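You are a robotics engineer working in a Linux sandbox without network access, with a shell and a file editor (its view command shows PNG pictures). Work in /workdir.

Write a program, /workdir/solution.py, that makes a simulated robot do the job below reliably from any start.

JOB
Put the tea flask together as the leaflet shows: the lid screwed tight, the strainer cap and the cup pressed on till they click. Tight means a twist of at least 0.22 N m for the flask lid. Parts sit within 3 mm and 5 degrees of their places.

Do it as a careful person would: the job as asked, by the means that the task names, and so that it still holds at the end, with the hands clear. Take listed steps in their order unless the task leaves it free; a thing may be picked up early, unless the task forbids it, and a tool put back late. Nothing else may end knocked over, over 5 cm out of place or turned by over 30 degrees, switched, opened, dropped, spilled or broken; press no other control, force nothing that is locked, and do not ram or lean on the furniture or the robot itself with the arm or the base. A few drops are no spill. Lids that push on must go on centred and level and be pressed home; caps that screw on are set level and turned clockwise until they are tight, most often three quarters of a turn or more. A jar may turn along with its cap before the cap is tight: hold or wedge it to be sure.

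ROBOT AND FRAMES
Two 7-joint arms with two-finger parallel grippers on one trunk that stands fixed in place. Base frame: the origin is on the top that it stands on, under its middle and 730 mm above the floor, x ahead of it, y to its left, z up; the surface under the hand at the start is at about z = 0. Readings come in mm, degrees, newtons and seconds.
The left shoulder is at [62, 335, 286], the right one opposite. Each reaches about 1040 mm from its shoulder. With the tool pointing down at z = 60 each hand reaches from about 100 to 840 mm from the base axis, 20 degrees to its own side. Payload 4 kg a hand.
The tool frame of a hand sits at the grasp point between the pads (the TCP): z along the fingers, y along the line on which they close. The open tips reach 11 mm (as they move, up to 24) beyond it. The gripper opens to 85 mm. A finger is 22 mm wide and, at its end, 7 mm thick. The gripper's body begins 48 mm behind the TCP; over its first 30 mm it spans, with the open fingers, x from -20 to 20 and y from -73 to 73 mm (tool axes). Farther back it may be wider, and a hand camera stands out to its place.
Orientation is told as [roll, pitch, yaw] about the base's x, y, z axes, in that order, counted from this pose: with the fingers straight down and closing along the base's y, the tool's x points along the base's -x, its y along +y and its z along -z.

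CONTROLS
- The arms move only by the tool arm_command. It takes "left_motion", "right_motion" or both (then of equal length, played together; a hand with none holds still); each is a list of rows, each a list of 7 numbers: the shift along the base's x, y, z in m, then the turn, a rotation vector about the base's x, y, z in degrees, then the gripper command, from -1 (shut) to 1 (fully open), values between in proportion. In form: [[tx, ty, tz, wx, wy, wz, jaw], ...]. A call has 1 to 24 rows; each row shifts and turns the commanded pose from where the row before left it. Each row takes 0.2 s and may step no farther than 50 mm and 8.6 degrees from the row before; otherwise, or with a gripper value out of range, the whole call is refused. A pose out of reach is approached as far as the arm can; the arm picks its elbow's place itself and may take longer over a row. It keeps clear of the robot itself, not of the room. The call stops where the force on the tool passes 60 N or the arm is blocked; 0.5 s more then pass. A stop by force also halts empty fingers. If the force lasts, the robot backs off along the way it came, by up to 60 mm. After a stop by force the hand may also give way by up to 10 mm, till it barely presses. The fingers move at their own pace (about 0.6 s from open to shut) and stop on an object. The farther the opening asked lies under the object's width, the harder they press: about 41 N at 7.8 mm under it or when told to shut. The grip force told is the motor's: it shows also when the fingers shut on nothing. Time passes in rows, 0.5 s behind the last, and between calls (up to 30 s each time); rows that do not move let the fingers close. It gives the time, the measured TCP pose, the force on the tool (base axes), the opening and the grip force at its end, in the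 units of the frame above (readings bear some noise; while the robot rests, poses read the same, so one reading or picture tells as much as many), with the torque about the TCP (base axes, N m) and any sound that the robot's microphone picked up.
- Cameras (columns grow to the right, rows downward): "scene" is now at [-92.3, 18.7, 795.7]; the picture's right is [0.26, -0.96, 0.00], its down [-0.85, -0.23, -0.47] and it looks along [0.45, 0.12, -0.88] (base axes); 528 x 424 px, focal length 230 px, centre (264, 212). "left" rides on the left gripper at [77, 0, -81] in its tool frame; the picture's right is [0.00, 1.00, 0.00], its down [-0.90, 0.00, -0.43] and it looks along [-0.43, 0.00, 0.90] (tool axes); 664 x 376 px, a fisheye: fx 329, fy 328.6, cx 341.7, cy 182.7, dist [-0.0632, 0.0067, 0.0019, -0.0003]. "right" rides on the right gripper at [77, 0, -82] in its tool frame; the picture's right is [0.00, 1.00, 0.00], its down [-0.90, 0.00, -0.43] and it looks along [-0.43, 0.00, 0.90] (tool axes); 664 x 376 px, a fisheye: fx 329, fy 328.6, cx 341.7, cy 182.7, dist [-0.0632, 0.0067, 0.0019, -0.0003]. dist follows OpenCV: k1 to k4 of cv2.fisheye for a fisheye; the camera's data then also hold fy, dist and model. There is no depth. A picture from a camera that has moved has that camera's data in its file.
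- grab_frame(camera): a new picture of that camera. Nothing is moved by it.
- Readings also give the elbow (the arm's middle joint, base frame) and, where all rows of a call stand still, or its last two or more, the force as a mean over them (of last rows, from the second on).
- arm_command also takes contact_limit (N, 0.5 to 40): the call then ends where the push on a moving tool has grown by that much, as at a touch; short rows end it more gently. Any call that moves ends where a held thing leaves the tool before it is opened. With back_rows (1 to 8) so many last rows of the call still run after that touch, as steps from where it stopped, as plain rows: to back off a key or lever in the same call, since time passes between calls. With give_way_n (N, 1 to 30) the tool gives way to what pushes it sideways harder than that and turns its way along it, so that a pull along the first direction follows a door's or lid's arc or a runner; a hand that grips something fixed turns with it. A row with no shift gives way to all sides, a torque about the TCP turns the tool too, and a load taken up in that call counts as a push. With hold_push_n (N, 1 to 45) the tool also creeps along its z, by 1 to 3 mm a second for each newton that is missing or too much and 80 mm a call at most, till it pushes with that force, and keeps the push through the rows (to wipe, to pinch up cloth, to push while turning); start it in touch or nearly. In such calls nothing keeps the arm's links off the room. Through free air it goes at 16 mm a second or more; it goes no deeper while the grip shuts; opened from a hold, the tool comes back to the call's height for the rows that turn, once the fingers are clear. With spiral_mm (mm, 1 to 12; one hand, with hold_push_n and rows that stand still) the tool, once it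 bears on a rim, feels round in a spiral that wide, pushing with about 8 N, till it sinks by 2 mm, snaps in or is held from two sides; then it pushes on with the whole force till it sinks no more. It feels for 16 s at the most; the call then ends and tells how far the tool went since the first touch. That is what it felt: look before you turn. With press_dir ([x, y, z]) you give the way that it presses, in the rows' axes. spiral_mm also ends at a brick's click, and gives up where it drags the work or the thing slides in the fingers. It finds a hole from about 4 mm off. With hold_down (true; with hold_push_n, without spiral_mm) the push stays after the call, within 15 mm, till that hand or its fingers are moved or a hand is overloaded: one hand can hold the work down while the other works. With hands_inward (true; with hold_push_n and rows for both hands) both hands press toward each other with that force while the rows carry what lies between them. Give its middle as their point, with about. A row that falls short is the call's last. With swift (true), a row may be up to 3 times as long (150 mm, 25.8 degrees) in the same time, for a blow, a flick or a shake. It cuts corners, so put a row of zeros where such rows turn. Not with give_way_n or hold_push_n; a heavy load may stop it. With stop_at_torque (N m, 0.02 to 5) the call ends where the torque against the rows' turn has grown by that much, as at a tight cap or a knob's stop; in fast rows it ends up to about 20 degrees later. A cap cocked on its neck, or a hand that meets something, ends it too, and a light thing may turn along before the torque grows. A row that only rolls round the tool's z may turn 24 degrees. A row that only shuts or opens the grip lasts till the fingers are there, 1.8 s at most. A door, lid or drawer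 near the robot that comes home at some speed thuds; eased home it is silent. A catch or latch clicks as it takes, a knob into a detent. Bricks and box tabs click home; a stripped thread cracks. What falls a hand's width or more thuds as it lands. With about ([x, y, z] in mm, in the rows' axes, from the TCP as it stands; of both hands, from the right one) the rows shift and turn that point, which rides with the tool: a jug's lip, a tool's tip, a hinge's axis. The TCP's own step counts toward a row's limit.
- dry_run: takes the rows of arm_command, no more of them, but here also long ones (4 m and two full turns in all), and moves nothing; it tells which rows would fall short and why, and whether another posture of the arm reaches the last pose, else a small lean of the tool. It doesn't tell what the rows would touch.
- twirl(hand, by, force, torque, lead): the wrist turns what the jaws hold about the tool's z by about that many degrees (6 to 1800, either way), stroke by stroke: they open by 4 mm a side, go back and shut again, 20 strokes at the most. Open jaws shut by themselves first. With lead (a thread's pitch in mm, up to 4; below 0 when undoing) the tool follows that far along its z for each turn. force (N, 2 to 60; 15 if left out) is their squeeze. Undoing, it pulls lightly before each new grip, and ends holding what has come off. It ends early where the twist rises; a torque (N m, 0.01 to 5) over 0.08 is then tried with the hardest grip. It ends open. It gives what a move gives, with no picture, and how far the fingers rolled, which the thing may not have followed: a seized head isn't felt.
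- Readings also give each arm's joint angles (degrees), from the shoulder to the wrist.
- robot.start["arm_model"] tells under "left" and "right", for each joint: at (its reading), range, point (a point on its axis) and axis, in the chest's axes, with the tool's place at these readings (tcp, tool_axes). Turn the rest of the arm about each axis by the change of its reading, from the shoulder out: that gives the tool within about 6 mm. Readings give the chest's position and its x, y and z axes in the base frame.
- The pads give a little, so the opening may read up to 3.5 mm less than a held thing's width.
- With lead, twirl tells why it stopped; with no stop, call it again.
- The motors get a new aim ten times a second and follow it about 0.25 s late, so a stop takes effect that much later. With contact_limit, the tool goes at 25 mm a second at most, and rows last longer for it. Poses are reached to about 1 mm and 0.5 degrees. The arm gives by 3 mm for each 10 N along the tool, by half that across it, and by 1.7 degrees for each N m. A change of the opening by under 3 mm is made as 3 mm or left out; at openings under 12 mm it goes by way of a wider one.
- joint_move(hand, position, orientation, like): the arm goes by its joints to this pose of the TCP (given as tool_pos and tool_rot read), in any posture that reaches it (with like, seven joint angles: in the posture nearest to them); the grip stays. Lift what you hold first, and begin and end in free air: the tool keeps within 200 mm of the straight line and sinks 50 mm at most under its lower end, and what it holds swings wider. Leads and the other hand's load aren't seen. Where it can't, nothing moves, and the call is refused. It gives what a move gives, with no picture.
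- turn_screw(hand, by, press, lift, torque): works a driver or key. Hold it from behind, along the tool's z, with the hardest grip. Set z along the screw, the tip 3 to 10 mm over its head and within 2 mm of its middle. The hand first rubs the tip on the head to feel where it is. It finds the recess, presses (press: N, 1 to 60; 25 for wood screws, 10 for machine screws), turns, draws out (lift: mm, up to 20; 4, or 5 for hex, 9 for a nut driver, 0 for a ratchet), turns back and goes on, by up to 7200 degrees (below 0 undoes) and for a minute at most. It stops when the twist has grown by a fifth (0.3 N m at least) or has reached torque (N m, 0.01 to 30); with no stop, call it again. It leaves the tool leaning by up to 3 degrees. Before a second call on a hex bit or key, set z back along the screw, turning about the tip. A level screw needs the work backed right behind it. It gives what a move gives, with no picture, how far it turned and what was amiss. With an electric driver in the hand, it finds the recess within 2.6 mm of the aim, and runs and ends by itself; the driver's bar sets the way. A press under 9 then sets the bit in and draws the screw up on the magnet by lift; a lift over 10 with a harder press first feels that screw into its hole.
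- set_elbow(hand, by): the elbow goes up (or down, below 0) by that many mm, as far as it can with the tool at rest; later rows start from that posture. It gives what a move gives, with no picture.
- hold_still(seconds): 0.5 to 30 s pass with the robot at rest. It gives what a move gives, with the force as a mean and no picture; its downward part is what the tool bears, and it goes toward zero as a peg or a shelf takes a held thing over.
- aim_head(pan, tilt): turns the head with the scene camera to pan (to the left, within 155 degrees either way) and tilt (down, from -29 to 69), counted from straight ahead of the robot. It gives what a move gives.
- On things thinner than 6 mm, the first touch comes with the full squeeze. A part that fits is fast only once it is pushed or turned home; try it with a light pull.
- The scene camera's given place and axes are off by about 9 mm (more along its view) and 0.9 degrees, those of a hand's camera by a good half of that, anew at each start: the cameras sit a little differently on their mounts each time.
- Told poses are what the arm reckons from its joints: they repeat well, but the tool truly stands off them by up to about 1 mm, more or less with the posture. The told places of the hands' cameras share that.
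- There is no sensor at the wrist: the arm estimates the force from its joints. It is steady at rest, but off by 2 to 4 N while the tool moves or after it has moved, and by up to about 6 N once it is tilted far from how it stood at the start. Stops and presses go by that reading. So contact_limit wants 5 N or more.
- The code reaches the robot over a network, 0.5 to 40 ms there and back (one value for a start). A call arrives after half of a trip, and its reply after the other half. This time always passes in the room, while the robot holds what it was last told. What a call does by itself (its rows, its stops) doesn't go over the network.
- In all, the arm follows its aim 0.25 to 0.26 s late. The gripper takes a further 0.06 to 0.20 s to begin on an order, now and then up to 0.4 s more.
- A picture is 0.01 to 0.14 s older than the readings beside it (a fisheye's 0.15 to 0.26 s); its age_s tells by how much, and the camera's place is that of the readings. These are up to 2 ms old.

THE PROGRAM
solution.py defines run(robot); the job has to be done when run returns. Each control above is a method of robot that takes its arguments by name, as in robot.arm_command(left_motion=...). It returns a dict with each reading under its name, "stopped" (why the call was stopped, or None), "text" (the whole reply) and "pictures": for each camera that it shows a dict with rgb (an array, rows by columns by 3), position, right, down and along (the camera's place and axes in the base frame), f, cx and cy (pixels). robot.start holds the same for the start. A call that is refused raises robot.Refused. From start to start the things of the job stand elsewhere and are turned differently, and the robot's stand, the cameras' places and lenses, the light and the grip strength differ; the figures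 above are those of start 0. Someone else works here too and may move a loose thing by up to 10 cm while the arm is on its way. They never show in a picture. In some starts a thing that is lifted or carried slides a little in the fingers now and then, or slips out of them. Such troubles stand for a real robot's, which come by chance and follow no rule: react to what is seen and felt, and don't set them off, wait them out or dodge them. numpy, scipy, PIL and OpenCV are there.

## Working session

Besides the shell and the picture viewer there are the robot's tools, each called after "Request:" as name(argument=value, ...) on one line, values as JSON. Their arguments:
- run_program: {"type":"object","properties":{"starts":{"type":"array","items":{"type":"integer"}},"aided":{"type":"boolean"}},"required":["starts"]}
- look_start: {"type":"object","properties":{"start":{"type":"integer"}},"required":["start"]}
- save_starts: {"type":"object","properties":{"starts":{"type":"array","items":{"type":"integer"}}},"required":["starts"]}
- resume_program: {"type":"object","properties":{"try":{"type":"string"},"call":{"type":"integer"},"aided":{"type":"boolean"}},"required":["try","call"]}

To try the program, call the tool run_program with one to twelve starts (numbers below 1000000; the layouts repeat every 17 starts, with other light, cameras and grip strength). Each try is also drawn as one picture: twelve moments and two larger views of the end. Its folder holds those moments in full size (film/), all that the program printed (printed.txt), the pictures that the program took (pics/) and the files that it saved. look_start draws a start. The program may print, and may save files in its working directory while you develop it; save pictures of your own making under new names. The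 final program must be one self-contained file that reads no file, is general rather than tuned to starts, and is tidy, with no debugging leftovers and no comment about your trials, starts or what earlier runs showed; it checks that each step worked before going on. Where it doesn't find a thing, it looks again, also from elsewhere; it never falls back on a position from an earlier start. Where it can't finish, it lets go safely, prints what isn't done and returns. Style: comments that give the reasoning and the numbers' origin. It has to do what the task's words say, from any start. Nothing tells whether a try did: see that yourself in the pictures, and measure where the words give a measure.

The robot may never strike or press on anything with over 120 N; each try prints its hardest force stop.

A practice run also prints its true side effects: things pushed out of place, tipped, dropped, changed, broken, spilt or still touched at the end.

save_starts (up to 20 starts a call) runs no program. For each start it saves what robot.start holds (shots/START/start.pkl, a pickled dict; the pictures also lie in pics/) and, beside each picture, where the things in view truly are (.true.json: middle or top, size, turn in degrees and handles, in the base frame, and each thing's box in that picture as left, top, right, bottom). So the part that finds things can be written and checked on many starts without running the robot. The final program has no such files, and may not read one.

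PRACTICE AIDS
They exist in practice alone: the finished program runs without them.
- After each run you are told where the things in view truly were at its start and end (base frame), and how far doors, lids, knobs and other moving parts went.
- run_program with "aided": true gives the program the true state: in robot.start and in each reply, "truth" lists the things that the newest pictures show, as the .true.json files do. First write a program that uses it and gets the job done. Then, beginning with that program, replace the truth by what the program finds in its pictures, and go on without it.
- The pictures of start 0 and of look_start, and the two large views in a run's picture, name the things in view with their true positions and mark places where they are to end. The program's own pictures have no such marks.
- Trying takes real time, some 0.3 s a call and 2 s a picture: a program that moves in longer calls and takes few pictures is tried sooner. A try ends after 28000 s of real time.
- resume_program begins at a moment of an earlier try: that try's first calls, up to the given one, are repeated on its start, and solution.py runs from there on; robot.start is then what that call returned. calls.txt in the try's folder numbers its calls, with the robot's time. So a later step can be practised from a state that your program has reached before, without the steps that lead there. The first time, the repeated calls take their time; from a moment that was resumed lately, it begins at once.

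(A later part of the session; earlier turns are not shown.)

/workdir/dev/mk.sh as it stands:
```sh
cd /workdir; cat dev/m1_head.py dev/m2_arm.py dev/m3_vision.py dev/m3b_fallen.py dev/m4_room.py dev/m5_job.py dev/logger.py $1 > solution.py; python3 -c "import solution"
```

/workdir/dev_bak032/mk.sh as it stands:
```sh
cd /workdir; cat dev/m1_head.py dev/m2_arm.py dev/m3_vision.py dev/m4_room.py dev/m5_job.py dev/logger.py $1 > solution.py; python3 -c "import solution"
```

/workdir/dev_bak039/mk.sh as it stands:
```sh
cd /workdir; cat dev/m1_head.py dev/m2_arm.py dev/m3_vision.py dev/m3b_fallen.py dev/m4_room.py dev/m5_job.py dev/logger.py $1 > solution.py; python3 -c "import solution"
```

Request:
run_program(starts=[59,60,61,62,63,64,65,66,67,68,69,70])

```text
start 59: the program ran to its end; ended at 581 s after 376 calls; force stops 0; side effects: none; picture: runs/041_start59/film.png
truly, at the start (base frame, mm): tea flask middle [282.0, -121.0, 74.0], turned 176.0 degrees; seal ring middle [159.0, -100.0, 5.0], turned -119.0 degrees; tea strainer middle [353.0, 9.0, 33.0], turned 97.0 degrees; strainer cap middle [283.0, 9.0, 11.0], turned -172.0 degrees; flask lid middle [564.0, -36.0, 27.0], turned 52.0 degrees; flask cup middle [358.0, -82.0, 20.0], turned 84.0 degrees; flask leaflet middle [391.0, 223.0, 133.0], turned 8.0 degrees; guest cup middle [733.0, 130.0, 36.0], turned 4.0 degrees; tall guest glass middle [733.0, 42.0, 50.0], turned -171.0 degrees; dimpled guest glass middle [738.0, -40.0, 28.0], turned 127.0 degrees
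truly, at the end (base frame, mm): tea flask middle [283.0, -119.0, 74.0], turned -139.0 degrees; seal ring middle [283.0, -119.0, 125.0], turned -103.0 degrees; tea strainer middle [283.0, -119.0, 126.0], turned 135.0 degrees; strainer cap middle [283.0, -119.0, 164.0], turned -137.0 degrees; flask lid middle [283.0, -119.0, 156.0], turned 104.0 degrees; flask cup middle [283.0, -119.0, 167.0], turned 87.0 degrees; flask leaflet middle [391.0, 223.0, 133.0], turned 8.0 degrees; cracked propeller middle [-65.0, -170.0, 16.0], turned 20.0 degrees
The flask is put together.

start 60: the program ran to its end; ended at 540 s after 359 calls; force stops 0; side effects: none; picture: runs/041_start60/film.png
truly, at the start (base frame, mm): tea flask middle [266.0, 594.0, 74.0], turned -95.0 degrees; seal ring middle [241.0, 760.0, 5.0], turned 147.0 degrees; tea strainer middle [135.0, 661.0, 33.0], turned -161.0 degrees; strainer cap middle [344.0, 803.0, 11.0], turned 69.0 degrees; flask lid middle [270.0, 442.0, 27.0], turned 125.0 degrees; flask cup middle [111.0, 559.0, 20.0], turned -105.0 degrees; guest set leaflet middle [607.0, -85.0, 160.0], turned -90.0 degrees; small tray middle [330.0, 35.0, 9.0], turned -90.0 degrees; guest cup middle [311.0, 225.0, 36.0], turned -50.0 degrees; dimpled guest glass middle [395.0, 220.0, 28.0], turned 50.0 degrees; guest cup middle [478.0, 220.0, 36.0], turned 51.0 degrees; dimpled guest glass middle [226.0, 221.0, 28.0], turned 99.0 degrees; tall guest glass middle [393.0, 317.0, 50.0], turned 99.0 degrees; dimpled guest glass middle [310.0, 312.0, 28.0], turned 37.0 degrees; guest cup middle [480.0, 317.0, 36.0], turned -86.0 degrees; guest cup middle [224.0, 317.0, 36.0], turned 111.0 degrees
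truly, at the end (base frame, mm): tea flask middle [267.0, 598.0, 74.0], turned -49.0 degrees; seal ring middle [268.0, 598.0, 125.0], turned 173.0 degrees; tea strainer middle [267.0, 599.0, 126.0], turned -137.0 degrees; flask lid middle [267.0, 598.0, 156.0], turned -172.0 degrees; flask cup middle [267.0, 598.0, 167.0], turned -138.0 degrees; flask leaflet middle [536.0, 777.0, 133.0], turned -96.0 degrees; guest cup middle [224.0, 317.0, 36.0], turned 111.0 degrees; dimpled guest glass middle [310.0, 312.0, 28.0], turned 37.0 degrees; tall guest glass middle [393.0, 317.0, 50.0], turned 99.0 degrees; guest set leaflet middle [607.0, -85.0, 160.0], turned -90.0 degrees; small tray middle [330.0, 35.0, 9.0], turned -90.0 degrees; guest cup middle [311.0, 225.0, 36.0], turned -50.0 degrees; dimpled guest glass middle [395.0, 220.0, 28.0], turned 50.0 degrees; guest cup middle [480.0, 317.0, 36.0], turned -86.0 degrees; guest cup middle [478.0, 220.0, 36.0], turned 51.0 degrees; dimpled guest glass middle [226.0, 221.0, 28.0], turned 99.0 degrees
The flask is put together.

start 61: the program ran to its end; ended at 545 s after 363 calls; force stops 0; side effects: none; picture: runs/041_start61/film.png
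truly, at the start (base frame, mm): tea flask middle [273.0, 377.0, 74.0], turned 9.0 degrees; seal ring middle [193.0, 596.0, 5.0], turned 143.0 degrees; tea strainer middle [227.0, 457.0, 33.0], turned 103.0 degrees; strainer cap middle [188.0, 774.0, 11.0], turned -45.0 degrees; flask lid middle [203.0, 695.0, 27.0], turned 16.0 degrees; flask cup middle [128.0, 495.0, 20.0], turned -166.0 degrees; guest cup middle [428.0, 70.0, 36.0], turned 51.0 degrees; dimpled guest glass middle [345.0, 70.0, 28.0], turned 50.0 degrees; guest cup middle [261.0, 75.0, 36.0], turned -50.0 degrees; tall guest glass middle [343.0, 167.0, 50.0], turned 99.0 degrees; guest cup middle [430.0, 167.0, 36.0], turned -86.0 degrees; dimpled guest glass middle [260.0, 162.0, 28.0], turned 37.0 degrees; dimpled guest glass middle [176.0, 71.0, 28.0], turned 99.0 degrees; small tray middle [280.0, -115.0, 9.0], turned -90.0 degrees; guest cup middle [174.0, 167.0, 36.0], turned 111.0 degrees; guest set leaflet middle [557.0, -235.0, 160.0], turned -90.0 degrees
truly, at the end (base frame, mm): tea flask middle [273.0, 376.0, 74.0], turned 48.0 degrees; seal ring middle [273.0, 376.0, 125.0], turned 129.0 degrees; tea strainer middle [272.0, 376.0, 126.0], turned 75.0 degrees; flask lid middle [273.0, 376.0, 156.0], turned -8.0 degrees; flask cup middle [273.0, 376.0, 167.0], turned 139.0 degrees; tall guest glass middle [343.0, 167.0, 50.0], turned 99.0 degrees; dimpled guest glass middle [260.0, 162.0, 28.0], turned 37.0 degrees; guest cup middle [174.0, 167.0, 36.0], turned 111.0 degrees; guest cup middle [430.0, 167.0, 36.0], turned -86.0 degrees; flask leaflet middle [502.0, 580.0, 133.0], turned -96.0 degrees; guest cup middle [428.0, 70.0, 36.0], turned 51.0 degrees; dimpled guest glass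 middle [345.0, 70.0, 28.0], turned 50.0 degrees; guest cup middle [261.0, 75.0, 36.0], turned -50.0 degrees; dimpled guest glass middle [176.0, 71.0, 28.0], turned 99.0 degrees; guest set leaflet middle [557.0, -235.0, 160.0], turned -90.0 degrees; small tray middle [280.0, -115.0, 9.0], turned -90.0 degrees
The flask is put together.

start 62: the program ran to its end; ended at 562 s after 372 calls; force stops 0; side effects: none; picture: runs/041_start62/film.png
truly, at the start (base frame, mm): tea flask middle [320.0, 53.0, 74.0], turned -158.0 degrees; seal ring middle [293.0, 365.0, 5.0], turned 72.0 degrees; tea strainer middle [217.0, 12.0, 33.0], turned 105.0 degrees; strainer cap middle [282.0, 194.0, 11.0], turned 27.0 degrees; flask lid middle [105.0, -4.0, 27.0], turned -63.0 degrees; flask cup middle [218.0, -74.0, 20.0], turned -120.0 degrees; flask leaflet middle [482.0, 148.0, 133.0], turned -86.0 degrees; guest cup middle [430.0, -283.0, 36.0], turned -86.0 degrees; tall guest glass middle [342.0, -283.0, 50.0], turned 99.0 degrees; guest cup middle [428.0, -380.0, 36.0], turned 51.0 degrees; dimpled guest glass middle [260.0, -288.0, 28.0], turned 37.0 degrees; dimpled guest glass middle [345.0, -380.0, 28.0], turned 50.0 degrees; guest cup middle [261.0, -375.0, 36.0], turned -50.0 degrees; guest cup middle [174.0, -283.0, 36.0], turned 111.0 degrees
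truly, at the end (base frame, mm): tea flask middle [322.0, 51.0, 74.0], turned 74.0 degrees; seal ring middle [323.0, 50.0, 125.0], turned -114.0 degrees; tea strainer middle [323.0, 51.0, 126.0], turned -42.0 degrees; flask lid middle [322.0, 51.0, 156.0], turned 119.0 degrees; flask cup middle [322.0, 51.0, 167.0], turned -101.0 degrees; flask leaflet middle [482.0, 148.0, 133.0], turned -86.0 degrees; guest cup middle [430.0, -283.0, 36.0], turned -86.0 degrees; tall guest glass middle [342.0, -283.0, 50.0], turned 99.0 degrees; dimpled guest glass middle [260.0, -288.0, 28.0], turned 37.0 degrees; guest cup middle [174.0, -283.0, 36.0], turned 111.0 degrees; guest cup middle [428.0, -380.0, 36.0], turned 51.0 degrees
The flask is put together.

start 63: the program ran to its end; ended at 561 s after 366 calls; force stops 0; side effects: none; picture: runs/041_start63/film.png
truly, at the start (base frame, mm): tea flask middle [618.0, -264.0, 74.0], turned 167.0 degrees; seal ring middle [356.0, -267.0, 5.0], turned -51.0 degrees; tea strainer middle [183.0, -261.0, 33.0], turned -131.0 degrees; strainer cap middle [479.0, -50.0, 11.0], turned -15.0 degrees; flask lid middle [520.0, -205.0, 27.0], turned 15.0 degrees; flask cup middle [369.0, -106.0, 20.0], turned -157.0 degrees; flask leaflet middle [413.0, 177.0, 133.0], turned -2.0 degrees; tall guest glass middle [733.0, 42.0, 50.0], turned -171.0 degrees; guest cup middle [733.0, -126.0, 36.0], turned -159.0 degrees; dimpled guest glass middle [738.0, -40.0, 28.0], turned 127.0 degrees; guest cup middle [733.0, 130.0, 36.0], turned 4.0 degrees; guest cup middle [825.0, -39.0, 36.0], turned 40.0 degrees; dimpled guest glass middle [829.0, -125.0, 28.0], turned -171.0 degrees; dimpled guest glass middle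 [830.0, 45.0, 28.0], turned 140.0 degrees; guest cup middle [829.0, 128.0, 36.0], turned 141.0 degrees
truly, at the end (base frame, mm): tea flask middle [624.0, -263.0, 74.0], turned -146.0 degrees; seal ring middle [623.0, -264.0, 125.0], turned -10.0 degrees; tea strainer middle [624.0, -263.0, 126.0], turned -154.0 degrees; strainer cap middle [624.0, -263.0, 164.0], turned 9.0 degrees; flask lid middle [624.0, -263.0, 156.0], turned 48.0 degrees; flask cup middle [624.0, -263.0, 167.0], turned 174.0 degrees; guest cup middle [733.0, -126.0, 36.0], turned -159.0 degrees; dimpled guest glass middle [829.0, -125.0, 28.0], turned -171.0 degrees; dimpled guest glass middle [738.0, -40.0, 28.0], turned 127.0 degrees; flask leaflet middle [413.0, 177.0, 133.0], turned -2.0 degrees; guest cup middle [825.0, -39.0, 36.0], turned 40.0 degrees; tall guest glass middle [733.0, 42.0, 50.0], turned -171.0 degrees; dimpled guest glass middle [830.0, 45.0, 28.0], turned 140.0 degrees
The flask is put together.

start 64: the program ran to its end; ended at 765 s after 482 calls; force stops 0; side effects: none; picture: runs/041_start64/film.png
truly, at the start (base frame, mm): tea flask middle [198.0, 6.0, 74.0], turned -10.0 degrees; seal ring middle [248.0, 122.0, 5.0], turned -59.0 degrees; tea strainer middle [189.0, 215.0, 33.0], turned -104.0 degrees; strainer cap middle [218.0, 305.0, 11.0], turned 129.0 degrees; flask lid middle [293.0, 215.0, 27.0], turned -79.0 degrees; flask cup middle [87.0, 143.0, 20.0], turned 61.0 degrees; flask leaflet middle [492.0, 216.0, 133.0], turned -74.0 degrees; tall guest glass middle [342.0, -233.0, 50.0], turned 99.0 degrees; ventilator leaflet middle [429.0, 800.0, 133.0], turned -90.0 degrees; guest cup middle [430.0, -233.0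, 36.0], turned -86.0 degrees; dimpled guest glass middle [260.0, -238.0, 28.0], turned 37.0 degrees; cracked propeller middle [130.0, 565.0, 16.0], turned -70.0 degrees; guest cup middle [174.0, -233.0, 36.0], turned 111.0 degrees; wire guard middle [130.0, 800.0, 145.0], turned -90.0 degrees; thumb nut middle [130.0, 800.0, 131.0], turned -90.0 degrees; guest cup middle [428.0, -330.0, 36.0], turned 51.0 degrees
truly, at the end (base frame, mm): tea flask middle [200.0, 6.0, 74.0], turned 31.0 degrees; seal ring middle [200.0, 5.0, 125.0], turned -35.0 degrees; flask lid middle [200.0, 6.0, 156.0], turned -86.0 degrees; flask cup middle [200.0, 6.0, 167.0], turned 42.0 degrees; guest cup middle [174.0, -233.0, 36.0], turned 111.0 degrees; dimpled guest glass middle [260.0, -238.0, 28.0], turned 37.0 degrees; tall guest glass middle [342.0, -233.0, 50.0], turned 99.0 degrees; flask leaflet middle [492.0, 216.0, 133.0], turned -74.0 degrees; guest cup middle [430.0, -233.0, 36.0], turned -86.0 degrees; guest cup middle [261.0, -325.0, 36.0], turned -50.0 degrees; dimpled guest glass middle [175.0, -329.0, 28.0], turned 99.0 degrees; dimpled guest glass middle [345.0, -330.0, 28.0], turned 50.0 degrees
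Trying again: the flask is not found in one place twice.
The flask is put together.

start 65: the program ran to its end; ended at 619 s after 398 calls; force stops 0; side effects: none; picture: runs/041_start65/film.png
truly, at the start (base frame, mm): tea flask middle [300.0, 26.0, 74.0], turned -100.0 degrees; seal ring middle [243.0, 267.0, 5.0], turned 23.0 degrees; tea strainer middle [229.0, 158.0, 33.0], turned -134.0 degrees; strainer cap middle [62.0, 114.0, 11.0], turned 101.0 degrees; flask lid middle [189.0, -85.0, 27.0], turned -123.0 degrees; flask cup middle [332.0, 194.0, 20.0], turned -169.0 degrees; tall guest glass middle [392.0, -183.0, 50.0], turned 99.0 degrees; guest cup middle [480.0, -183.0, 36.0], turned -86.0 degrees; flask leaflet middle [563.0, 173.0, 133.0], turned -77.0 degrees; guest cup middle [478.0, -279.0, 36.0], turned 51.0 degrees; dimpled guest glass middle [395.0, -280.0, 28.0], turned 50.0 degrees; dimpled guest glass middle [310.0, -188.0, 28.0], turned 37.0 degrees; guest cup middle [311.0, -275.0, 36.0], turned -50.0 degrees; guest cup middle [224.0, -183.0, 36.0], turned 111.0 degrees; dimpled guest glass middle [225.0, -279.0, 28.0], turned 99.0 degrees
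truly, at the end (base frame, mm): tea flask middle [301.0, 26.0, 74.0], turned -58.0 degrees; seal ring middle [300.0, 26.0, 125.0], turned 51.0 degrees; tea strainer middle [300.0, 26.0, 126.0], turned -100.0 degrees; flask lid middle [301.0, 26.0, 156.0], turned -94.0 degrees; flask cup middle [301.0, 26.0, 167.0], turned 166.0 degrees; tall guest glass middle [392.0, -183.0, 50.0], turned 99.0 degrees; guest cup middle [224.0, -183.0, 36.0], turned 111.0 degrees; dimpled guest glass middle [310.0, -188.0, 28.0], turned 37.0 degrees; flask leaflet middle [563.0, 173.0, 133.0], turned -77.0 degrees; guest cup middle [480.0, -183.0, 36.0], turned -86.0 degrees; guest cup middle [311.0, -275.0, 36.0], turned -50.0 degrees; dimpled guest glass middle [225.0, -279.0, 28.0], turned 99.0 degrees; dimpled guest glass middle [395.0, -280.0, 28.0], turned 50.0 degrees; guest cup middle [478.0, -279.0, 36.0], turned 51.0 degrees
The flask is put together.

start 66: the program ran to its end; ended at 910 s after 568 calls; force stops 0; side effects: none; picture: runs/041_start66/film.png
truly, at the start (base frame, mm): tea flask middle [318.0, -196.0, 74.0], turned 23.0 degrees; seal ring middle [229.0, 149.0, 5.0], turned -171.0 degrees; tea strainer middle [304.0, 110.0, 33.0], turned 109.0 degrees; strainer cap middle [146.0, 45.0, 11.0], turned -130.0 degrees; flask lid middle [318.0, 231.0, 27.0], turned 177.0 degrees; flask cup middle [124.0, 149.0, 20.0], turned -170.0 degrees; flask leaflet middle [556.0, 131.0, 133.0], turned -99.0 degrees; tall guest glass middle [392.0, -283.0, 50.0], turned 99.0 degrees; dimpled guest glass middle [310.0, -288.0, 28.0], turned 37.0 degrees; guest cup middle [480.0, -283.0, 36.0], turned -86.0 degrees; guest cup middle [224.0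, -283.0, 36.0], turned 111.0 degrees; guest cup middle [311.0, -375.0, 36.0], turned -50.0 degrees; dimpled guest glass middle [395.0, -380.0, 28.0], turned 50.0 degrees; guest cup middle [478.0, -379.0, 36.0], turned 51.0 degrees
truly, at the end (base frame, mm): tea flask middle [318.0, -196.0, 74.0], turned 23.0 degrees; seal ring middle [318.0, -195.0, 125.0], turned -123.0 degrees; tea strainer middle [318.0, -195.0, 126.0], turned 73.0 degrees; strainer cap middle [318.0, -195.0, 164.0], turned -169.0 degrees; flask lid middle [258.0, 681.0, 25.0], turned 113.0 degrees; flask cup middle [124.0, 149.0, 20.0], turned -170.0 degrees; tall guest glass middle [392.0, -283.0, 50.0], turned 99.0 degrees; dimpled guest glass middle [310.0, -288.0, 28.0], turned 37.0 degrees; guest cup middle [224.0, -283.0, 36.0], turned 111.0 degrees; guest cup middle [311.0, -375.0, 36.0], turned -50.0 degrees; guest cup middle [480.0, -283.0, 36.0], turned -86.0 degrees; dimpled guest glass middle [395.0, -380.0, 28.0], turned 50.0 degrees; dimpled guest glass middle [225.0, -379.0, 28.0], turned 99.0 degrees; guest cup middle [478.0, -379.0, 36.0], turned 51.0 degrees
Trying again: the seal ring slipped out of the fingers.
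Trying again: the lid slipped out of the fingers.
Trying again: the lid slipped out of the fingers.
Trying again: the lid slipped out of the fingers.
Trying again: the lid is nowhere to be seen on the table.
Trying again: the lid is nowhere to be seen on the table.
Not done: the lid is nowhere to be seen on the table. Still to be fitted: lid, cup.

start 67: the program ran to its end; ended at 384 s after 243 calls; force stops 0; side effects: none; picture: runs/041_start67/film.png
truly, at the start (base frame, mm): tea flask middle [218.0, 585.0, 74.0], turned -96.0 degrees; seal ring middle [188.0, 743.0, 5.0], turned 6.0 degrees; tea strainer middle [350.0, 551.0, 33.0], turned 144.0 degrees; strainer cap middle [60.0, 514.0, 11.0], turned -91.0 degrees; flask lid middle [310.0, 364.0, 27.0], turned -42.0 degrees; flask cup middle [191.0, 460.0, 20.0], turned 170.0 degrees; guest cup middle [428.0, 70.0, 36.0], turned 51.0 degrees; tall guest glass middle [343.0, 167.0, 50.0], turned 99.0 degrees; dimpled guest glass middle [345.0, 70.0, 28.0], turned 50.0 degrees; guest cup middle [261.0, 75.0, 36.0], turned -50.0 degrees; guest cup middle [430.0, 167.0, 36.0], turned -86.0 degrees; cracked propeller middle [130.0, 965.0, 16.0], turned -70.0 degrees; dimpled guest glass middle [260.0, 162.0, 28.0], turned 37.0 degrees; dimpled guest glass middle [176.0, 71.0, 28.0], turned 99.0 degrees; guest cup middle [174.0, 167.0, 36.0], turned 111.0 degrees; small tray middle [280.0, -115.0, 9.0], turned -90.0 degrees
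truly, at the end (base frame, mm): tea flask middle [218.0, 585.0, 74.0], turned -96.0 degrees; seal ring middle [217.0, 585.0, 125.0], turned -9.0 degrees; tea strainer middle [219.0, 584.0, 126.0], turned 161.0 degrees; strainer cap middle [166.0, 532.0, 11.0], turned -66.0 degrees; flask lid middle [310.0, 364.0, 27.0], turned -42.0 degrees; flask cup middle [191.0, 460.0, 20.0], turned 170.0 degrees; guest cup middle [428.0, 70.0, 36.0], turned 51.0 degrees; dimpled guest glass middle [345.0, 70.0, 28.0], turned 50.0 degrees; tall guest glass middle [343.0, 167.0, 50.0], turned 99.0 degrees; guest cup middle [261.0, 75.0, 36.0], turned -50.0 degrees; guest cup middle [430.0, 167.0, 36.0], turned -86.0 degrees; dimpled guest glass middle [260.0, 162.0, 28.0], turned 37.0 degrees; flask leaflet middle [517.0, 555.0, 133.0], turned -92.0 degrees; dimpled guest glass middle [176.0, 71.0, 28.0], turned 99.0 degrees; guest cup middle [174.0, 167.0, 36.0], turned 111.0 degrees; cracked propeller middle [130.0, 965.0, 16.0], turned -70.0 degrees
Trying again: the strainer cap slipped out of the fingers.
Trying again: the strainer cap is no longer where it was.
Trying again: the strainer cap is no longer where it was.
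Trying again: the strainer cap is no longer where it was.
Trying again: the strainer cap is no longer where it was.
Not done: the strainer cap is no longer where it was. Still to be fitted: strainer cap, lid, cup.

start 68: the program ran to its end; ended at 554 s after 362 calls; force stops 0; side effects: none; picture: runs/041_start68/film.png
truly, at the start (base frame, mm): tea flask middle [215.0, -107.0, 74.0], turned -49.0 degrees; seal ring middle [206.0, 72.0, 5.0], turned -58.0 degrees; tea strainer middle [92.0, 0.0, 33.0], turned -74.0 degrees; strainer cap middle [262.0, 204.0, 11.0], turned -75.0 degrees; flask lid middle [319.0, 84.0, 27.0], turned -98.0 degrees; flask cup middle [186.0, 169.0, 20.0], turned 178.0 degrees; flask leaflet middle [512.0, 113.0, 133.0], turned -94.0 degrees; tall guest glass middle [342.0, -233.0, 50.0], turned 99.0 degrees; guest cup middle [430.0, -233.0, 36.0], turned -86.0 degrees; dimpled guest glass middle [260.0, -238.0, 28.0], turned 37.0 degrees; guest cup middle [261.0, -325.0, 36.0], turned -50.0 degrees; guest cup middle [174.0, -233.0, 36.0], turned 111.0 degrees; dimpled guest glass middle [345.0, -330.0, 28.0], turned 50.0 degrees; guest cup middle [428.0, -330.0, 36.0], turned 51.0 degrees; dimpled guest glass middle [175.0, -329.0, 28.0], turned 99.0 degrees
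truly, at the end (base frame, mm): tea flask middle [215.0, -107.0, 74.0], turned -12.0 degrees; seal ring middle [215.0, -106.0, 125.0], turned -37.0 degrees; tea strainer middle [215.0, -107.0, 126.0], turned 16.0 degrees; strainer cap middle [215.0, -107.0, 164.0], turned -52.0 degrees; flask lid middle [215.0, -107.0, 156.0], turned -69.0 degrees; flask cup middle [215.0, -107.0, 167.0], turned 157.0 degrees; guest cup middle [174.0, -233.0, 36.0], turned 111.0 degrees; dimpled guest glass middle [260.0, -238.0, 28.0], turned 37.0 degrees; tall guest glass middle [342.0, -233.0, 50.0], turned 99.0 degrees; guest cup middle [261.0, -325.0, 36.0], turned -50.0 degrees; dimpled guest glass middle [175.0, -329.0, 28.0], turned 99.0 degrees; guest cup middle [430.0, -233.0, 36.0], turned -86.0 degrees; dimpled guest glass middle [345.0, -330.0, 28.0], turned 50.0 degrees; wire guard middle [130.0, 800.0, 145.0], turned -90.0 degrees; guest cup middle [428.0, -330.0, 36.0], turned 51.0 degrees; new propeller middle [130.0, 800.0, 104.0], turned -90.0 degrees
The flask is put together.

start 69: the program ran to its end; ended at 616 s after 400 calls; force stops 0; side effects: none; picture: runs/041_start69/film.png
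truly, at the start (base frame, mm): tea flask middle [241.0, -188.0, 74.0], turned -99.0 degrees; seal ring middle [91.0, -91.0, 5.0], turned -174.0 degrees; tea strainer middle [611.0, -223.0, 33.0], turned 89.0 degrees; strainer cap middle [336.0, 16.0, 11.0], turned 153.0 degrees; flask lid middle [466.0, -56.0, 27.0], turned 173.0 degrees; flask cup middle [562.0, -55.0, 20.0], turned 123.0 degrees; tall guest glass middle [733.0, 42.0, 50.0], turned -171.0 degrees; dimpled guest glass middle [738.0, -40.0, 28.0], turned 127.0 degrees; guest cup middle [733.0, -126.0, 36.0], turned -159.0 degrees; flask leaflet middle [329.0, 175.0, 133.0], turned 1.0 degrees; guest cup middle [733.0, 130.0, 36.0], turned 4.0 degrees; guest cup middle [825.0, -39.0, 36.0], turned 40.0 degrees; dimpled guest glass middle [830.0, 45.0, 28.0], turned 140.0 degrees; guest cup middle [829.0, 128.0, 36.0], turned 141.0 degrees; dimpled guest glass middle [829.0, -125.0, 28.0], turned -171.0 degrees
truly, at the end (base frame, mm): tea flask middle [241.0, -188.0, 74.0], turned -67.0 degrees; seal ring middle [242.0, -188.0, 125.0], turned 170.0 degrees; tea strainer middle [241.0, -189.0, 126.0], turned 144.0 degrees; strainer cap middle [241.0, -189.0, 164.0], turned -92.0 degrees; flask lid middle [241.0, -188.0, 156.0], turned -157.0 degrees; flask cup middle [241.0, -188.0, 167.0], turned 132.0 degrees; flask leaflet middle [329.0, 175.0, 133.0], turned 1.0 degrees; cracked propeller middle [-65.0, -170.0, 16.0], turned 20.0 degrees
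Trying again: the strainer is no longer where it was.
The flask is put together.

start 70: the program ran to its end; ended at 569 s after 368 calls; force stops 0; side effects: none; picture: runs/041_start70/film.png
truly, at the start (base frame, mm): tea flask middle [596.0, -174.0, 74.0], turned 133.0 degrees; seal ring middle [144.0, -157.0, 5.0], turned 39.0 degrees; tea strainer middle [582.0, -51.0, 33.0], turned -159.0 degrees; strainer cap middle [251.0, -101.0, 11.0], turned -40.0 degrees; flask lid middle [365.0, -78.0, 27.0], turned 3.0 degrees; flask cup middle [387.0, -198.0, 20.0], turned 112.0 degrees; flask leaflet middle [420.0, 157.0, 133.0], turned -11.0 degrees; guest cup middle [733.0, -126.0, 36.0], turned -159.0 degrees
truly, at the end (base frame, mm): tea flask middle [598.0, -171.0, 74.0], turned -179.0 degrees; seal ring middle [598.0, -172.0, 125.0], turned 40.0 degrees; tea strainer middle [599.0, -172.0, 126.0], turned -123.0 degrees; strainer cap middle [599.0, -172.0, 164.0], turned -35.0 degrees; flask lid middle [598.0, -171.0, 156.0], turned 23.0 degrees; flask cup middle [598.0, -171.0, 167.0], turned 107.0 degrees; guest cup middle [733.0, -126.0, 36.0], turned -159.0 degrees; dimpled guest glass middle [738.0, -40.0, 28.0], turned 127.0 degrees; dimpled guest glass middle [829.0, -125.0, 28.0], turned -171.0 degrees; tall guest glass middle [733.0, 42.0, 50.0], turned -171.0 degrees; guest cup middle [825.0, -39.0, 36.0], turned 40.0 degrees; flask leaflet middle [420.0, 157.0, 133.0], turned -11.0 degrees; dimpled guest glass middle [830.0, 45.0, 28.0], turned 140.0 degrees; guest cup middle [733.0, 130.0, 36.0], turned 4.0 degrees; guest cup middle [829.0, 128.0, 36.0], turned 141.0 degrees
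The flask is put together.
```

```bash
cd /workdir; ls runs/041_start66 runs/041_start66/film; ls runs/041_start66/pics | wc -l; cat runs/041_start66/printed.txt; echo; cat runs/041_start67/printed.txt; head -5 runs/041_start66/calls.txt | cut -c1-250
```

```text
runs/041_start66:
calls.txt
film
film.png
pics
printed.txt
solution.py

runs/041_start66/film:
00_0s.png
01_25s.png
02_99s.png
03_125s.png
04_161s.png
05_227s.png
06_286s.png
07_399s.png
08_499s.png
09_618s.png
10_850s.png
11_910s.png
326
Trying again: the seal ring slipped out of the fingers.
Trying again: the lid slipped out of the fingers.
Trying again: the lid slipped out of the fingers.
Trying again: the lid slipped out of the fingers.
Trying again: the lid is nowhere to be seen on the table.
Trying again: the lid is nowhere to be seen on the table.
Not done: the lid is nowhere to be seen on the table. Still to be fitted: lid, cup.

Trying again: the strainer cap slipped out of the fingers.
Trying again: the strainer cap is no longer where it was.
Trying again: the strainer cap is no longer where it was.
Trying again: the strainer cap is no longer where it was.
Trying again: the strainer cap is no longer where it was.
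Not done: the strainer cap is no longer where it was. Still to be fitted: strainer cap, lid, cup.
1 1.1 s hold_still
2 1.1 s grab_frame
3 2.1 s hold_still
4 2.1 s grab_frame
5 3.9 s arm_command
```

View /workdir/runs/041_start66/film.png

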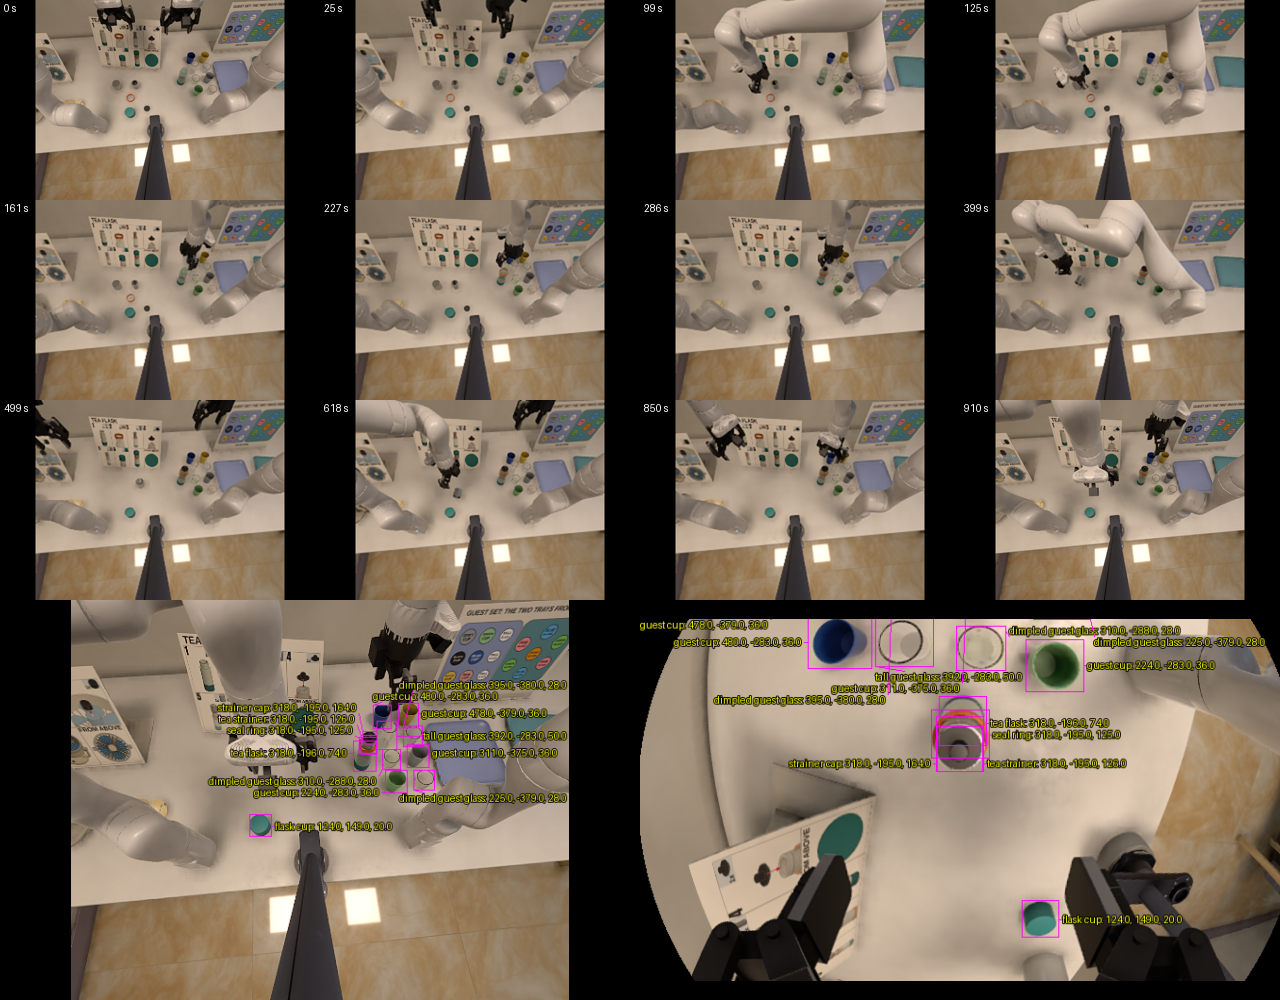

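View /workdir/runs/041_start67/film.png

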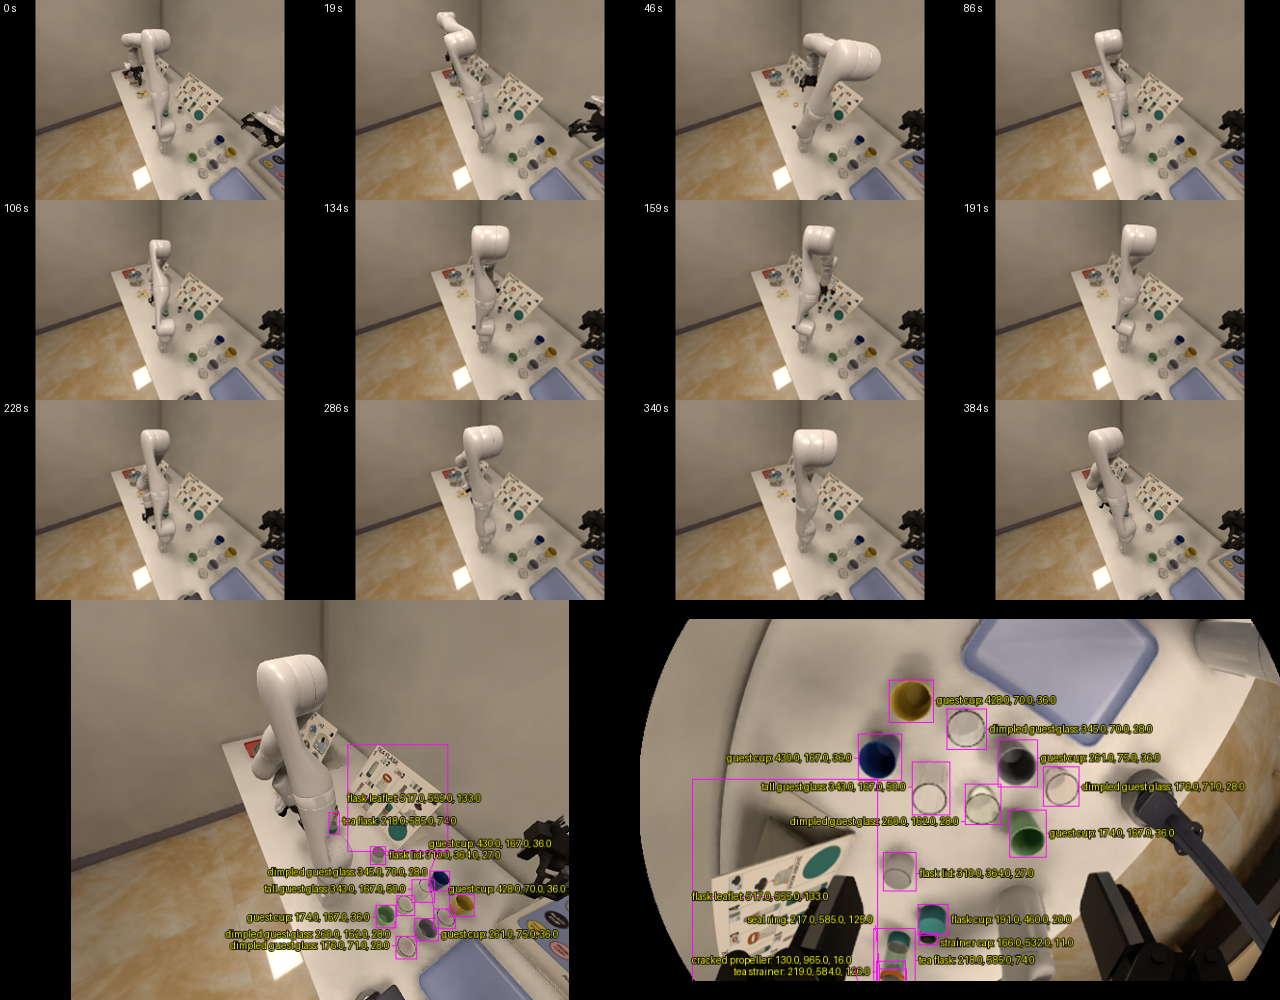

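```bash
cd /workdir; ls runs/041_start67/pics | tail -8; ls runs/041_start67/pics | wc -l; cat runs/041_start67/pics/$(ls runs/041_start67/pics | grep json | tail -1); echo; cat dev/mont.py; cat dev/crop.py; cat dev/show.py; cat dev/hook.py; sed -n '150,243p' runs/041_start67/calls.txt | awk '{printf "%s:%s:%s ",$1,$2,substr($4,1,4)}'
```

```text
265_left.json
265_left.png
268_left.json
268_left.png
271_left.json
271_left.png
276_left.json
276_left.png
146
{"position": [45.2, 596.5, 127.7], "right": [0.4655, 0.885, 0.0002], "down": [0.5612, -0.2953, 0.7732], "along": [0.6843, -0.3598, -0.6342], "f": 329.0, "cx": 341.7, "cy": 182.7, "fy": 328.6, "dist": [-0.0632, 0.0067, 0.0019, -0.0003], "model": "fisheye", "age_s": 0.166}
import sys,cv2,numpy as np
def mont(files,out,cols=2,scale=1,rot=True,crop=None):
    ims=[]
    for f in files:
        im=cv2.imread(f)
        if crop: im=im[crop[1]:crop[3],crop[0]:crop[2]]
        if rot: im=im[::-1,::-1].copy()
        im=cv2.resize(im,None,fx=scale,fy=scale,interpolation=cv2.INTER_CUBIC)
        cv2.putText(im,f.split('/')[-1],(4,14),0,.45,(0,255,255),1)
        ims.append(im)
    H=max(i.shape[0] for i in ims);W=max(i.shape[1] for i in ims)
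    ims=[cv2.copyMakeBorder(i,0,H-i.shape[0],0,W-i.shape[1],0) for i in ims]
    while len(ims)%cols: ims.append(np.zeros_like(ims[0]))
    cv2.imwrite(out,np.vstack([np.hstack(ims[i:i+cols]) for i in range(0,len(ims),cols)]))
if __name__=='__main__':
    import argparse
    a=argparse.ArgumentParser();a.add_argument('f',nargs='+');a.add_argument('-o',default='/tmp/m.png');a.add_argument('-c',type=int,default=2);a.add_argument('-s',type=float,default=1);a.add_argument('-r',action='store_true');a.add_argument('--crop',type=int,nargs=4)
    a=a.parse_args();mont(a.f,a.o,a.c,a.s,a.r,a.crop)
# usage: crop.py run:n:x:y ...   crops round a table point
import sys; A=sys.argv[1:]; sys.argv=sys.argv[:1]; __name__='x'; exec(open('/workdir/dev/show.py').read())
ims=[]
for a in A:
    r,n,x,y=a.split(':'); V=views('/workdir/runs/'+r); v=V[int(n)]; w=logged(v,False)
    im=cv2.resize(w.lens['rgb'][:,:,::-1],None,fx=3,fy=3,interpolation=cv2.INTER_CUBIC); h=150
    c=((w.project(np.array([float(x),float(y),25.]))+.5)*3).astype(int)
    im=cv2.copyMakeBorder(im,h,h,h,h,0)[max(c[1],0):c[1]+2*h,max(c[0],0):c[0]+2*h].copy(); cv2.putText(im,a[:14],(2,12),0,.5,(255,0,0)); ims.append(cv2.resize(im,(2*h,2*h)) if im.size else np.zeros((2*h,2*h,3),np.uint8))
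cv2.imwrite('/tmp/a.png',grid(ims,min(4,len(ims))))
# usage: show.py rundir part n1 n2 ... [half=..]  overlays the part at its noted/true place
exec(open('/workdir/dev/vis.py').read()); exec(open('/workdir/dev/ov.py').read())
def logged(v,load=True):
    m=Mount(); m.error=np.array(v['mount']); m.spread=np.array(v['spread']); return mkview(v,m,load)
if __name__=='__main__':
    V=views('/workdir/runs/'+sys.argv[1]); part=PARTS[sys.argv[2]]; ims=[]
    for n in sys.argv[3:]:
        v=V[int(n)]; w=logged(v,False); f=truefoot(v,part); f=np.array(v['places'][part.name]) if f is None else f
        fit=settle(w,EDGES[part],f); im=overlay(w,part,fit.foot,110,2); cv2.putText(im,'%d %.2f %s'%(v['n'],fit.share,np.round(fit.foot-f,1)),(2,12),0,.5,(255,0,0)); ims.append(im)
    cv2.imwrite('/tmp/a.png',grid(ims,min(3,len(ims))))

# ---- development only: opens the jaws under way, to practise the recovery ----
PLAN={}; _jl=Job.look; _mv=Arm.move; COUNT={}
def plan(job):
    if not PLAN:
        rng=np.random.default_rng(int(job.first_places.sum()*10))
        for p in (STRAINER,LID,CUP,CAP,RING): PLAN[p]=str(rng.choice(['lift','lift','way','way','flask']))
        print('PLAN',{k.name:v for k,v in PLAN.items()})
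def let_slip(arm):
    print('DROP',arm.load.part.name,arm.pose[:3]); PLAN[arm.load.part]=None
    jaw=min(1,(arm.load.part.width+8)/42.5-1)
    for j in (jaw,-1.): arm.link.call('arm_command',**{arm.side+'_motion':[[0,0,0,0,0,0,float(j)]]*3})
    arm.check_load()
def jl(self,arm):
    if arm.load is not None and arm.load.origin is not None:
        plan(self); p=arm.load.part; COUNT[p]=COUNT.get(p,0)+1
        if (PLAN[p],COUNT[p]) in (('lift',2),('flask',4)): let_slip(arm)
    return _jl(self,arm)
Job.look=jl
def mv(self,*st,**k):
    if self.load is not None and PLAN.get(self.load.part)=='way' and len(st)>=4:
        _mv(self,st[0],st[1],**k); let_slip(self)
    return _mv(self,*st,**k)
Arm.move=mv
150:237.7:arm_ 151:238.7:hold 152:238.7:grab 153:241.3:arm_ 154:242.6:arm_ 155:244.0:arm_ 156:247.0:arm_ 157:248.1:hold 158:248.1:grab 159:251.5:arm_ 160:252.5:hold 161:252.5:grab 162:255.9:arm_ 163:256.9:hold 164:257.0:grab 165:258.3:arm_ 166:259.4:hold 167:259.4:grab 168:262.8:arm_ 169:263.8:hold 170:263.9:grab 171:267.3:arm_ 172:268.4:hold 173:268.4:grab 174:270.2:arm_ 175:271.2:hold 176:271.2:grab 177:274.6:arm_ 178:275.7:hold 179:275.7:grab 180:279.1:arm_ 181:280.1:hold 182:280.1:grab 183:285.9:arm_ 184:288.2:arm_ 185:289.2:hold 186:289.2:grab 187:290.8:arm_ 188:293.7:arm_ 189:294.8:hold 190:294.8:grab 191:298.1:arm_ 192:299.2:hold 193:299.2:grab 194:302.6:arm_ 195:303.6:hold 196:303.6:grab 197:309.4:arm_ 198:311.7:arm_ 199:312.8:hold 200:312.8:grab 201:314.4:arm_ 202:316.5:arm_ 203:317.5:hold 204:317.6:grab 205:320.9:arm_ 206:322.0:hold 207:322.0:grab 208:325.4:arm_ 209:326.4:hold 210:326.4:grab 211:332.2:arm_ 212:334.5:arm_ 213:335.6:hold 214:335.6:grab 215:337.2:arm_ 216:340.1:arm_ 217:341.2:hold 218:341.2:grab 219:344.6:arm_ 220:345.6:hold 221:345.6:grab 222:349.0:arm_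 223:350.0:hold 224:350.1:grab 225:355.8:arm_ 226:357.9:arm_ 227:358.9:hold 228:359.0:grab 229:360.6:arm_ 230:363.5:arm_ 231:364.5:hold 232:364.6:grab 233:368.0:arm_ 234:369.0:hold 235:369.0:grab 236:372.4:arm_ 237:373.4:hold 238:373.5:grab 239:379.2:arm_ 240:381.4:arm_ 241:382.4:hold 242:382.4:grab 243:384.0:arm_ 
```

```bash
cd /workdir/runs/041_start67/pics; ls *.png | tail -24 | tr '\n' ' '; python3 /workdir/dev/mont.py $(ls *.png | tail -4) -o /tmp/m.png -c 2; cd /workdir; sh dev/mk.sh
```

```text
191_left.png 194_left.png 197_left.png 200_left.png 204_left.png 207_left.png 210_left.png 215_left.png 219_left.png 222_left.png 226_left.png 230_left.png 234_left.png 238_left.png 241_left.png 245_left.png 250_left.png 253_left.png 256_left.png 261_left.png 265_left.png 268_left.png 271_left.png 276_left.png 
```

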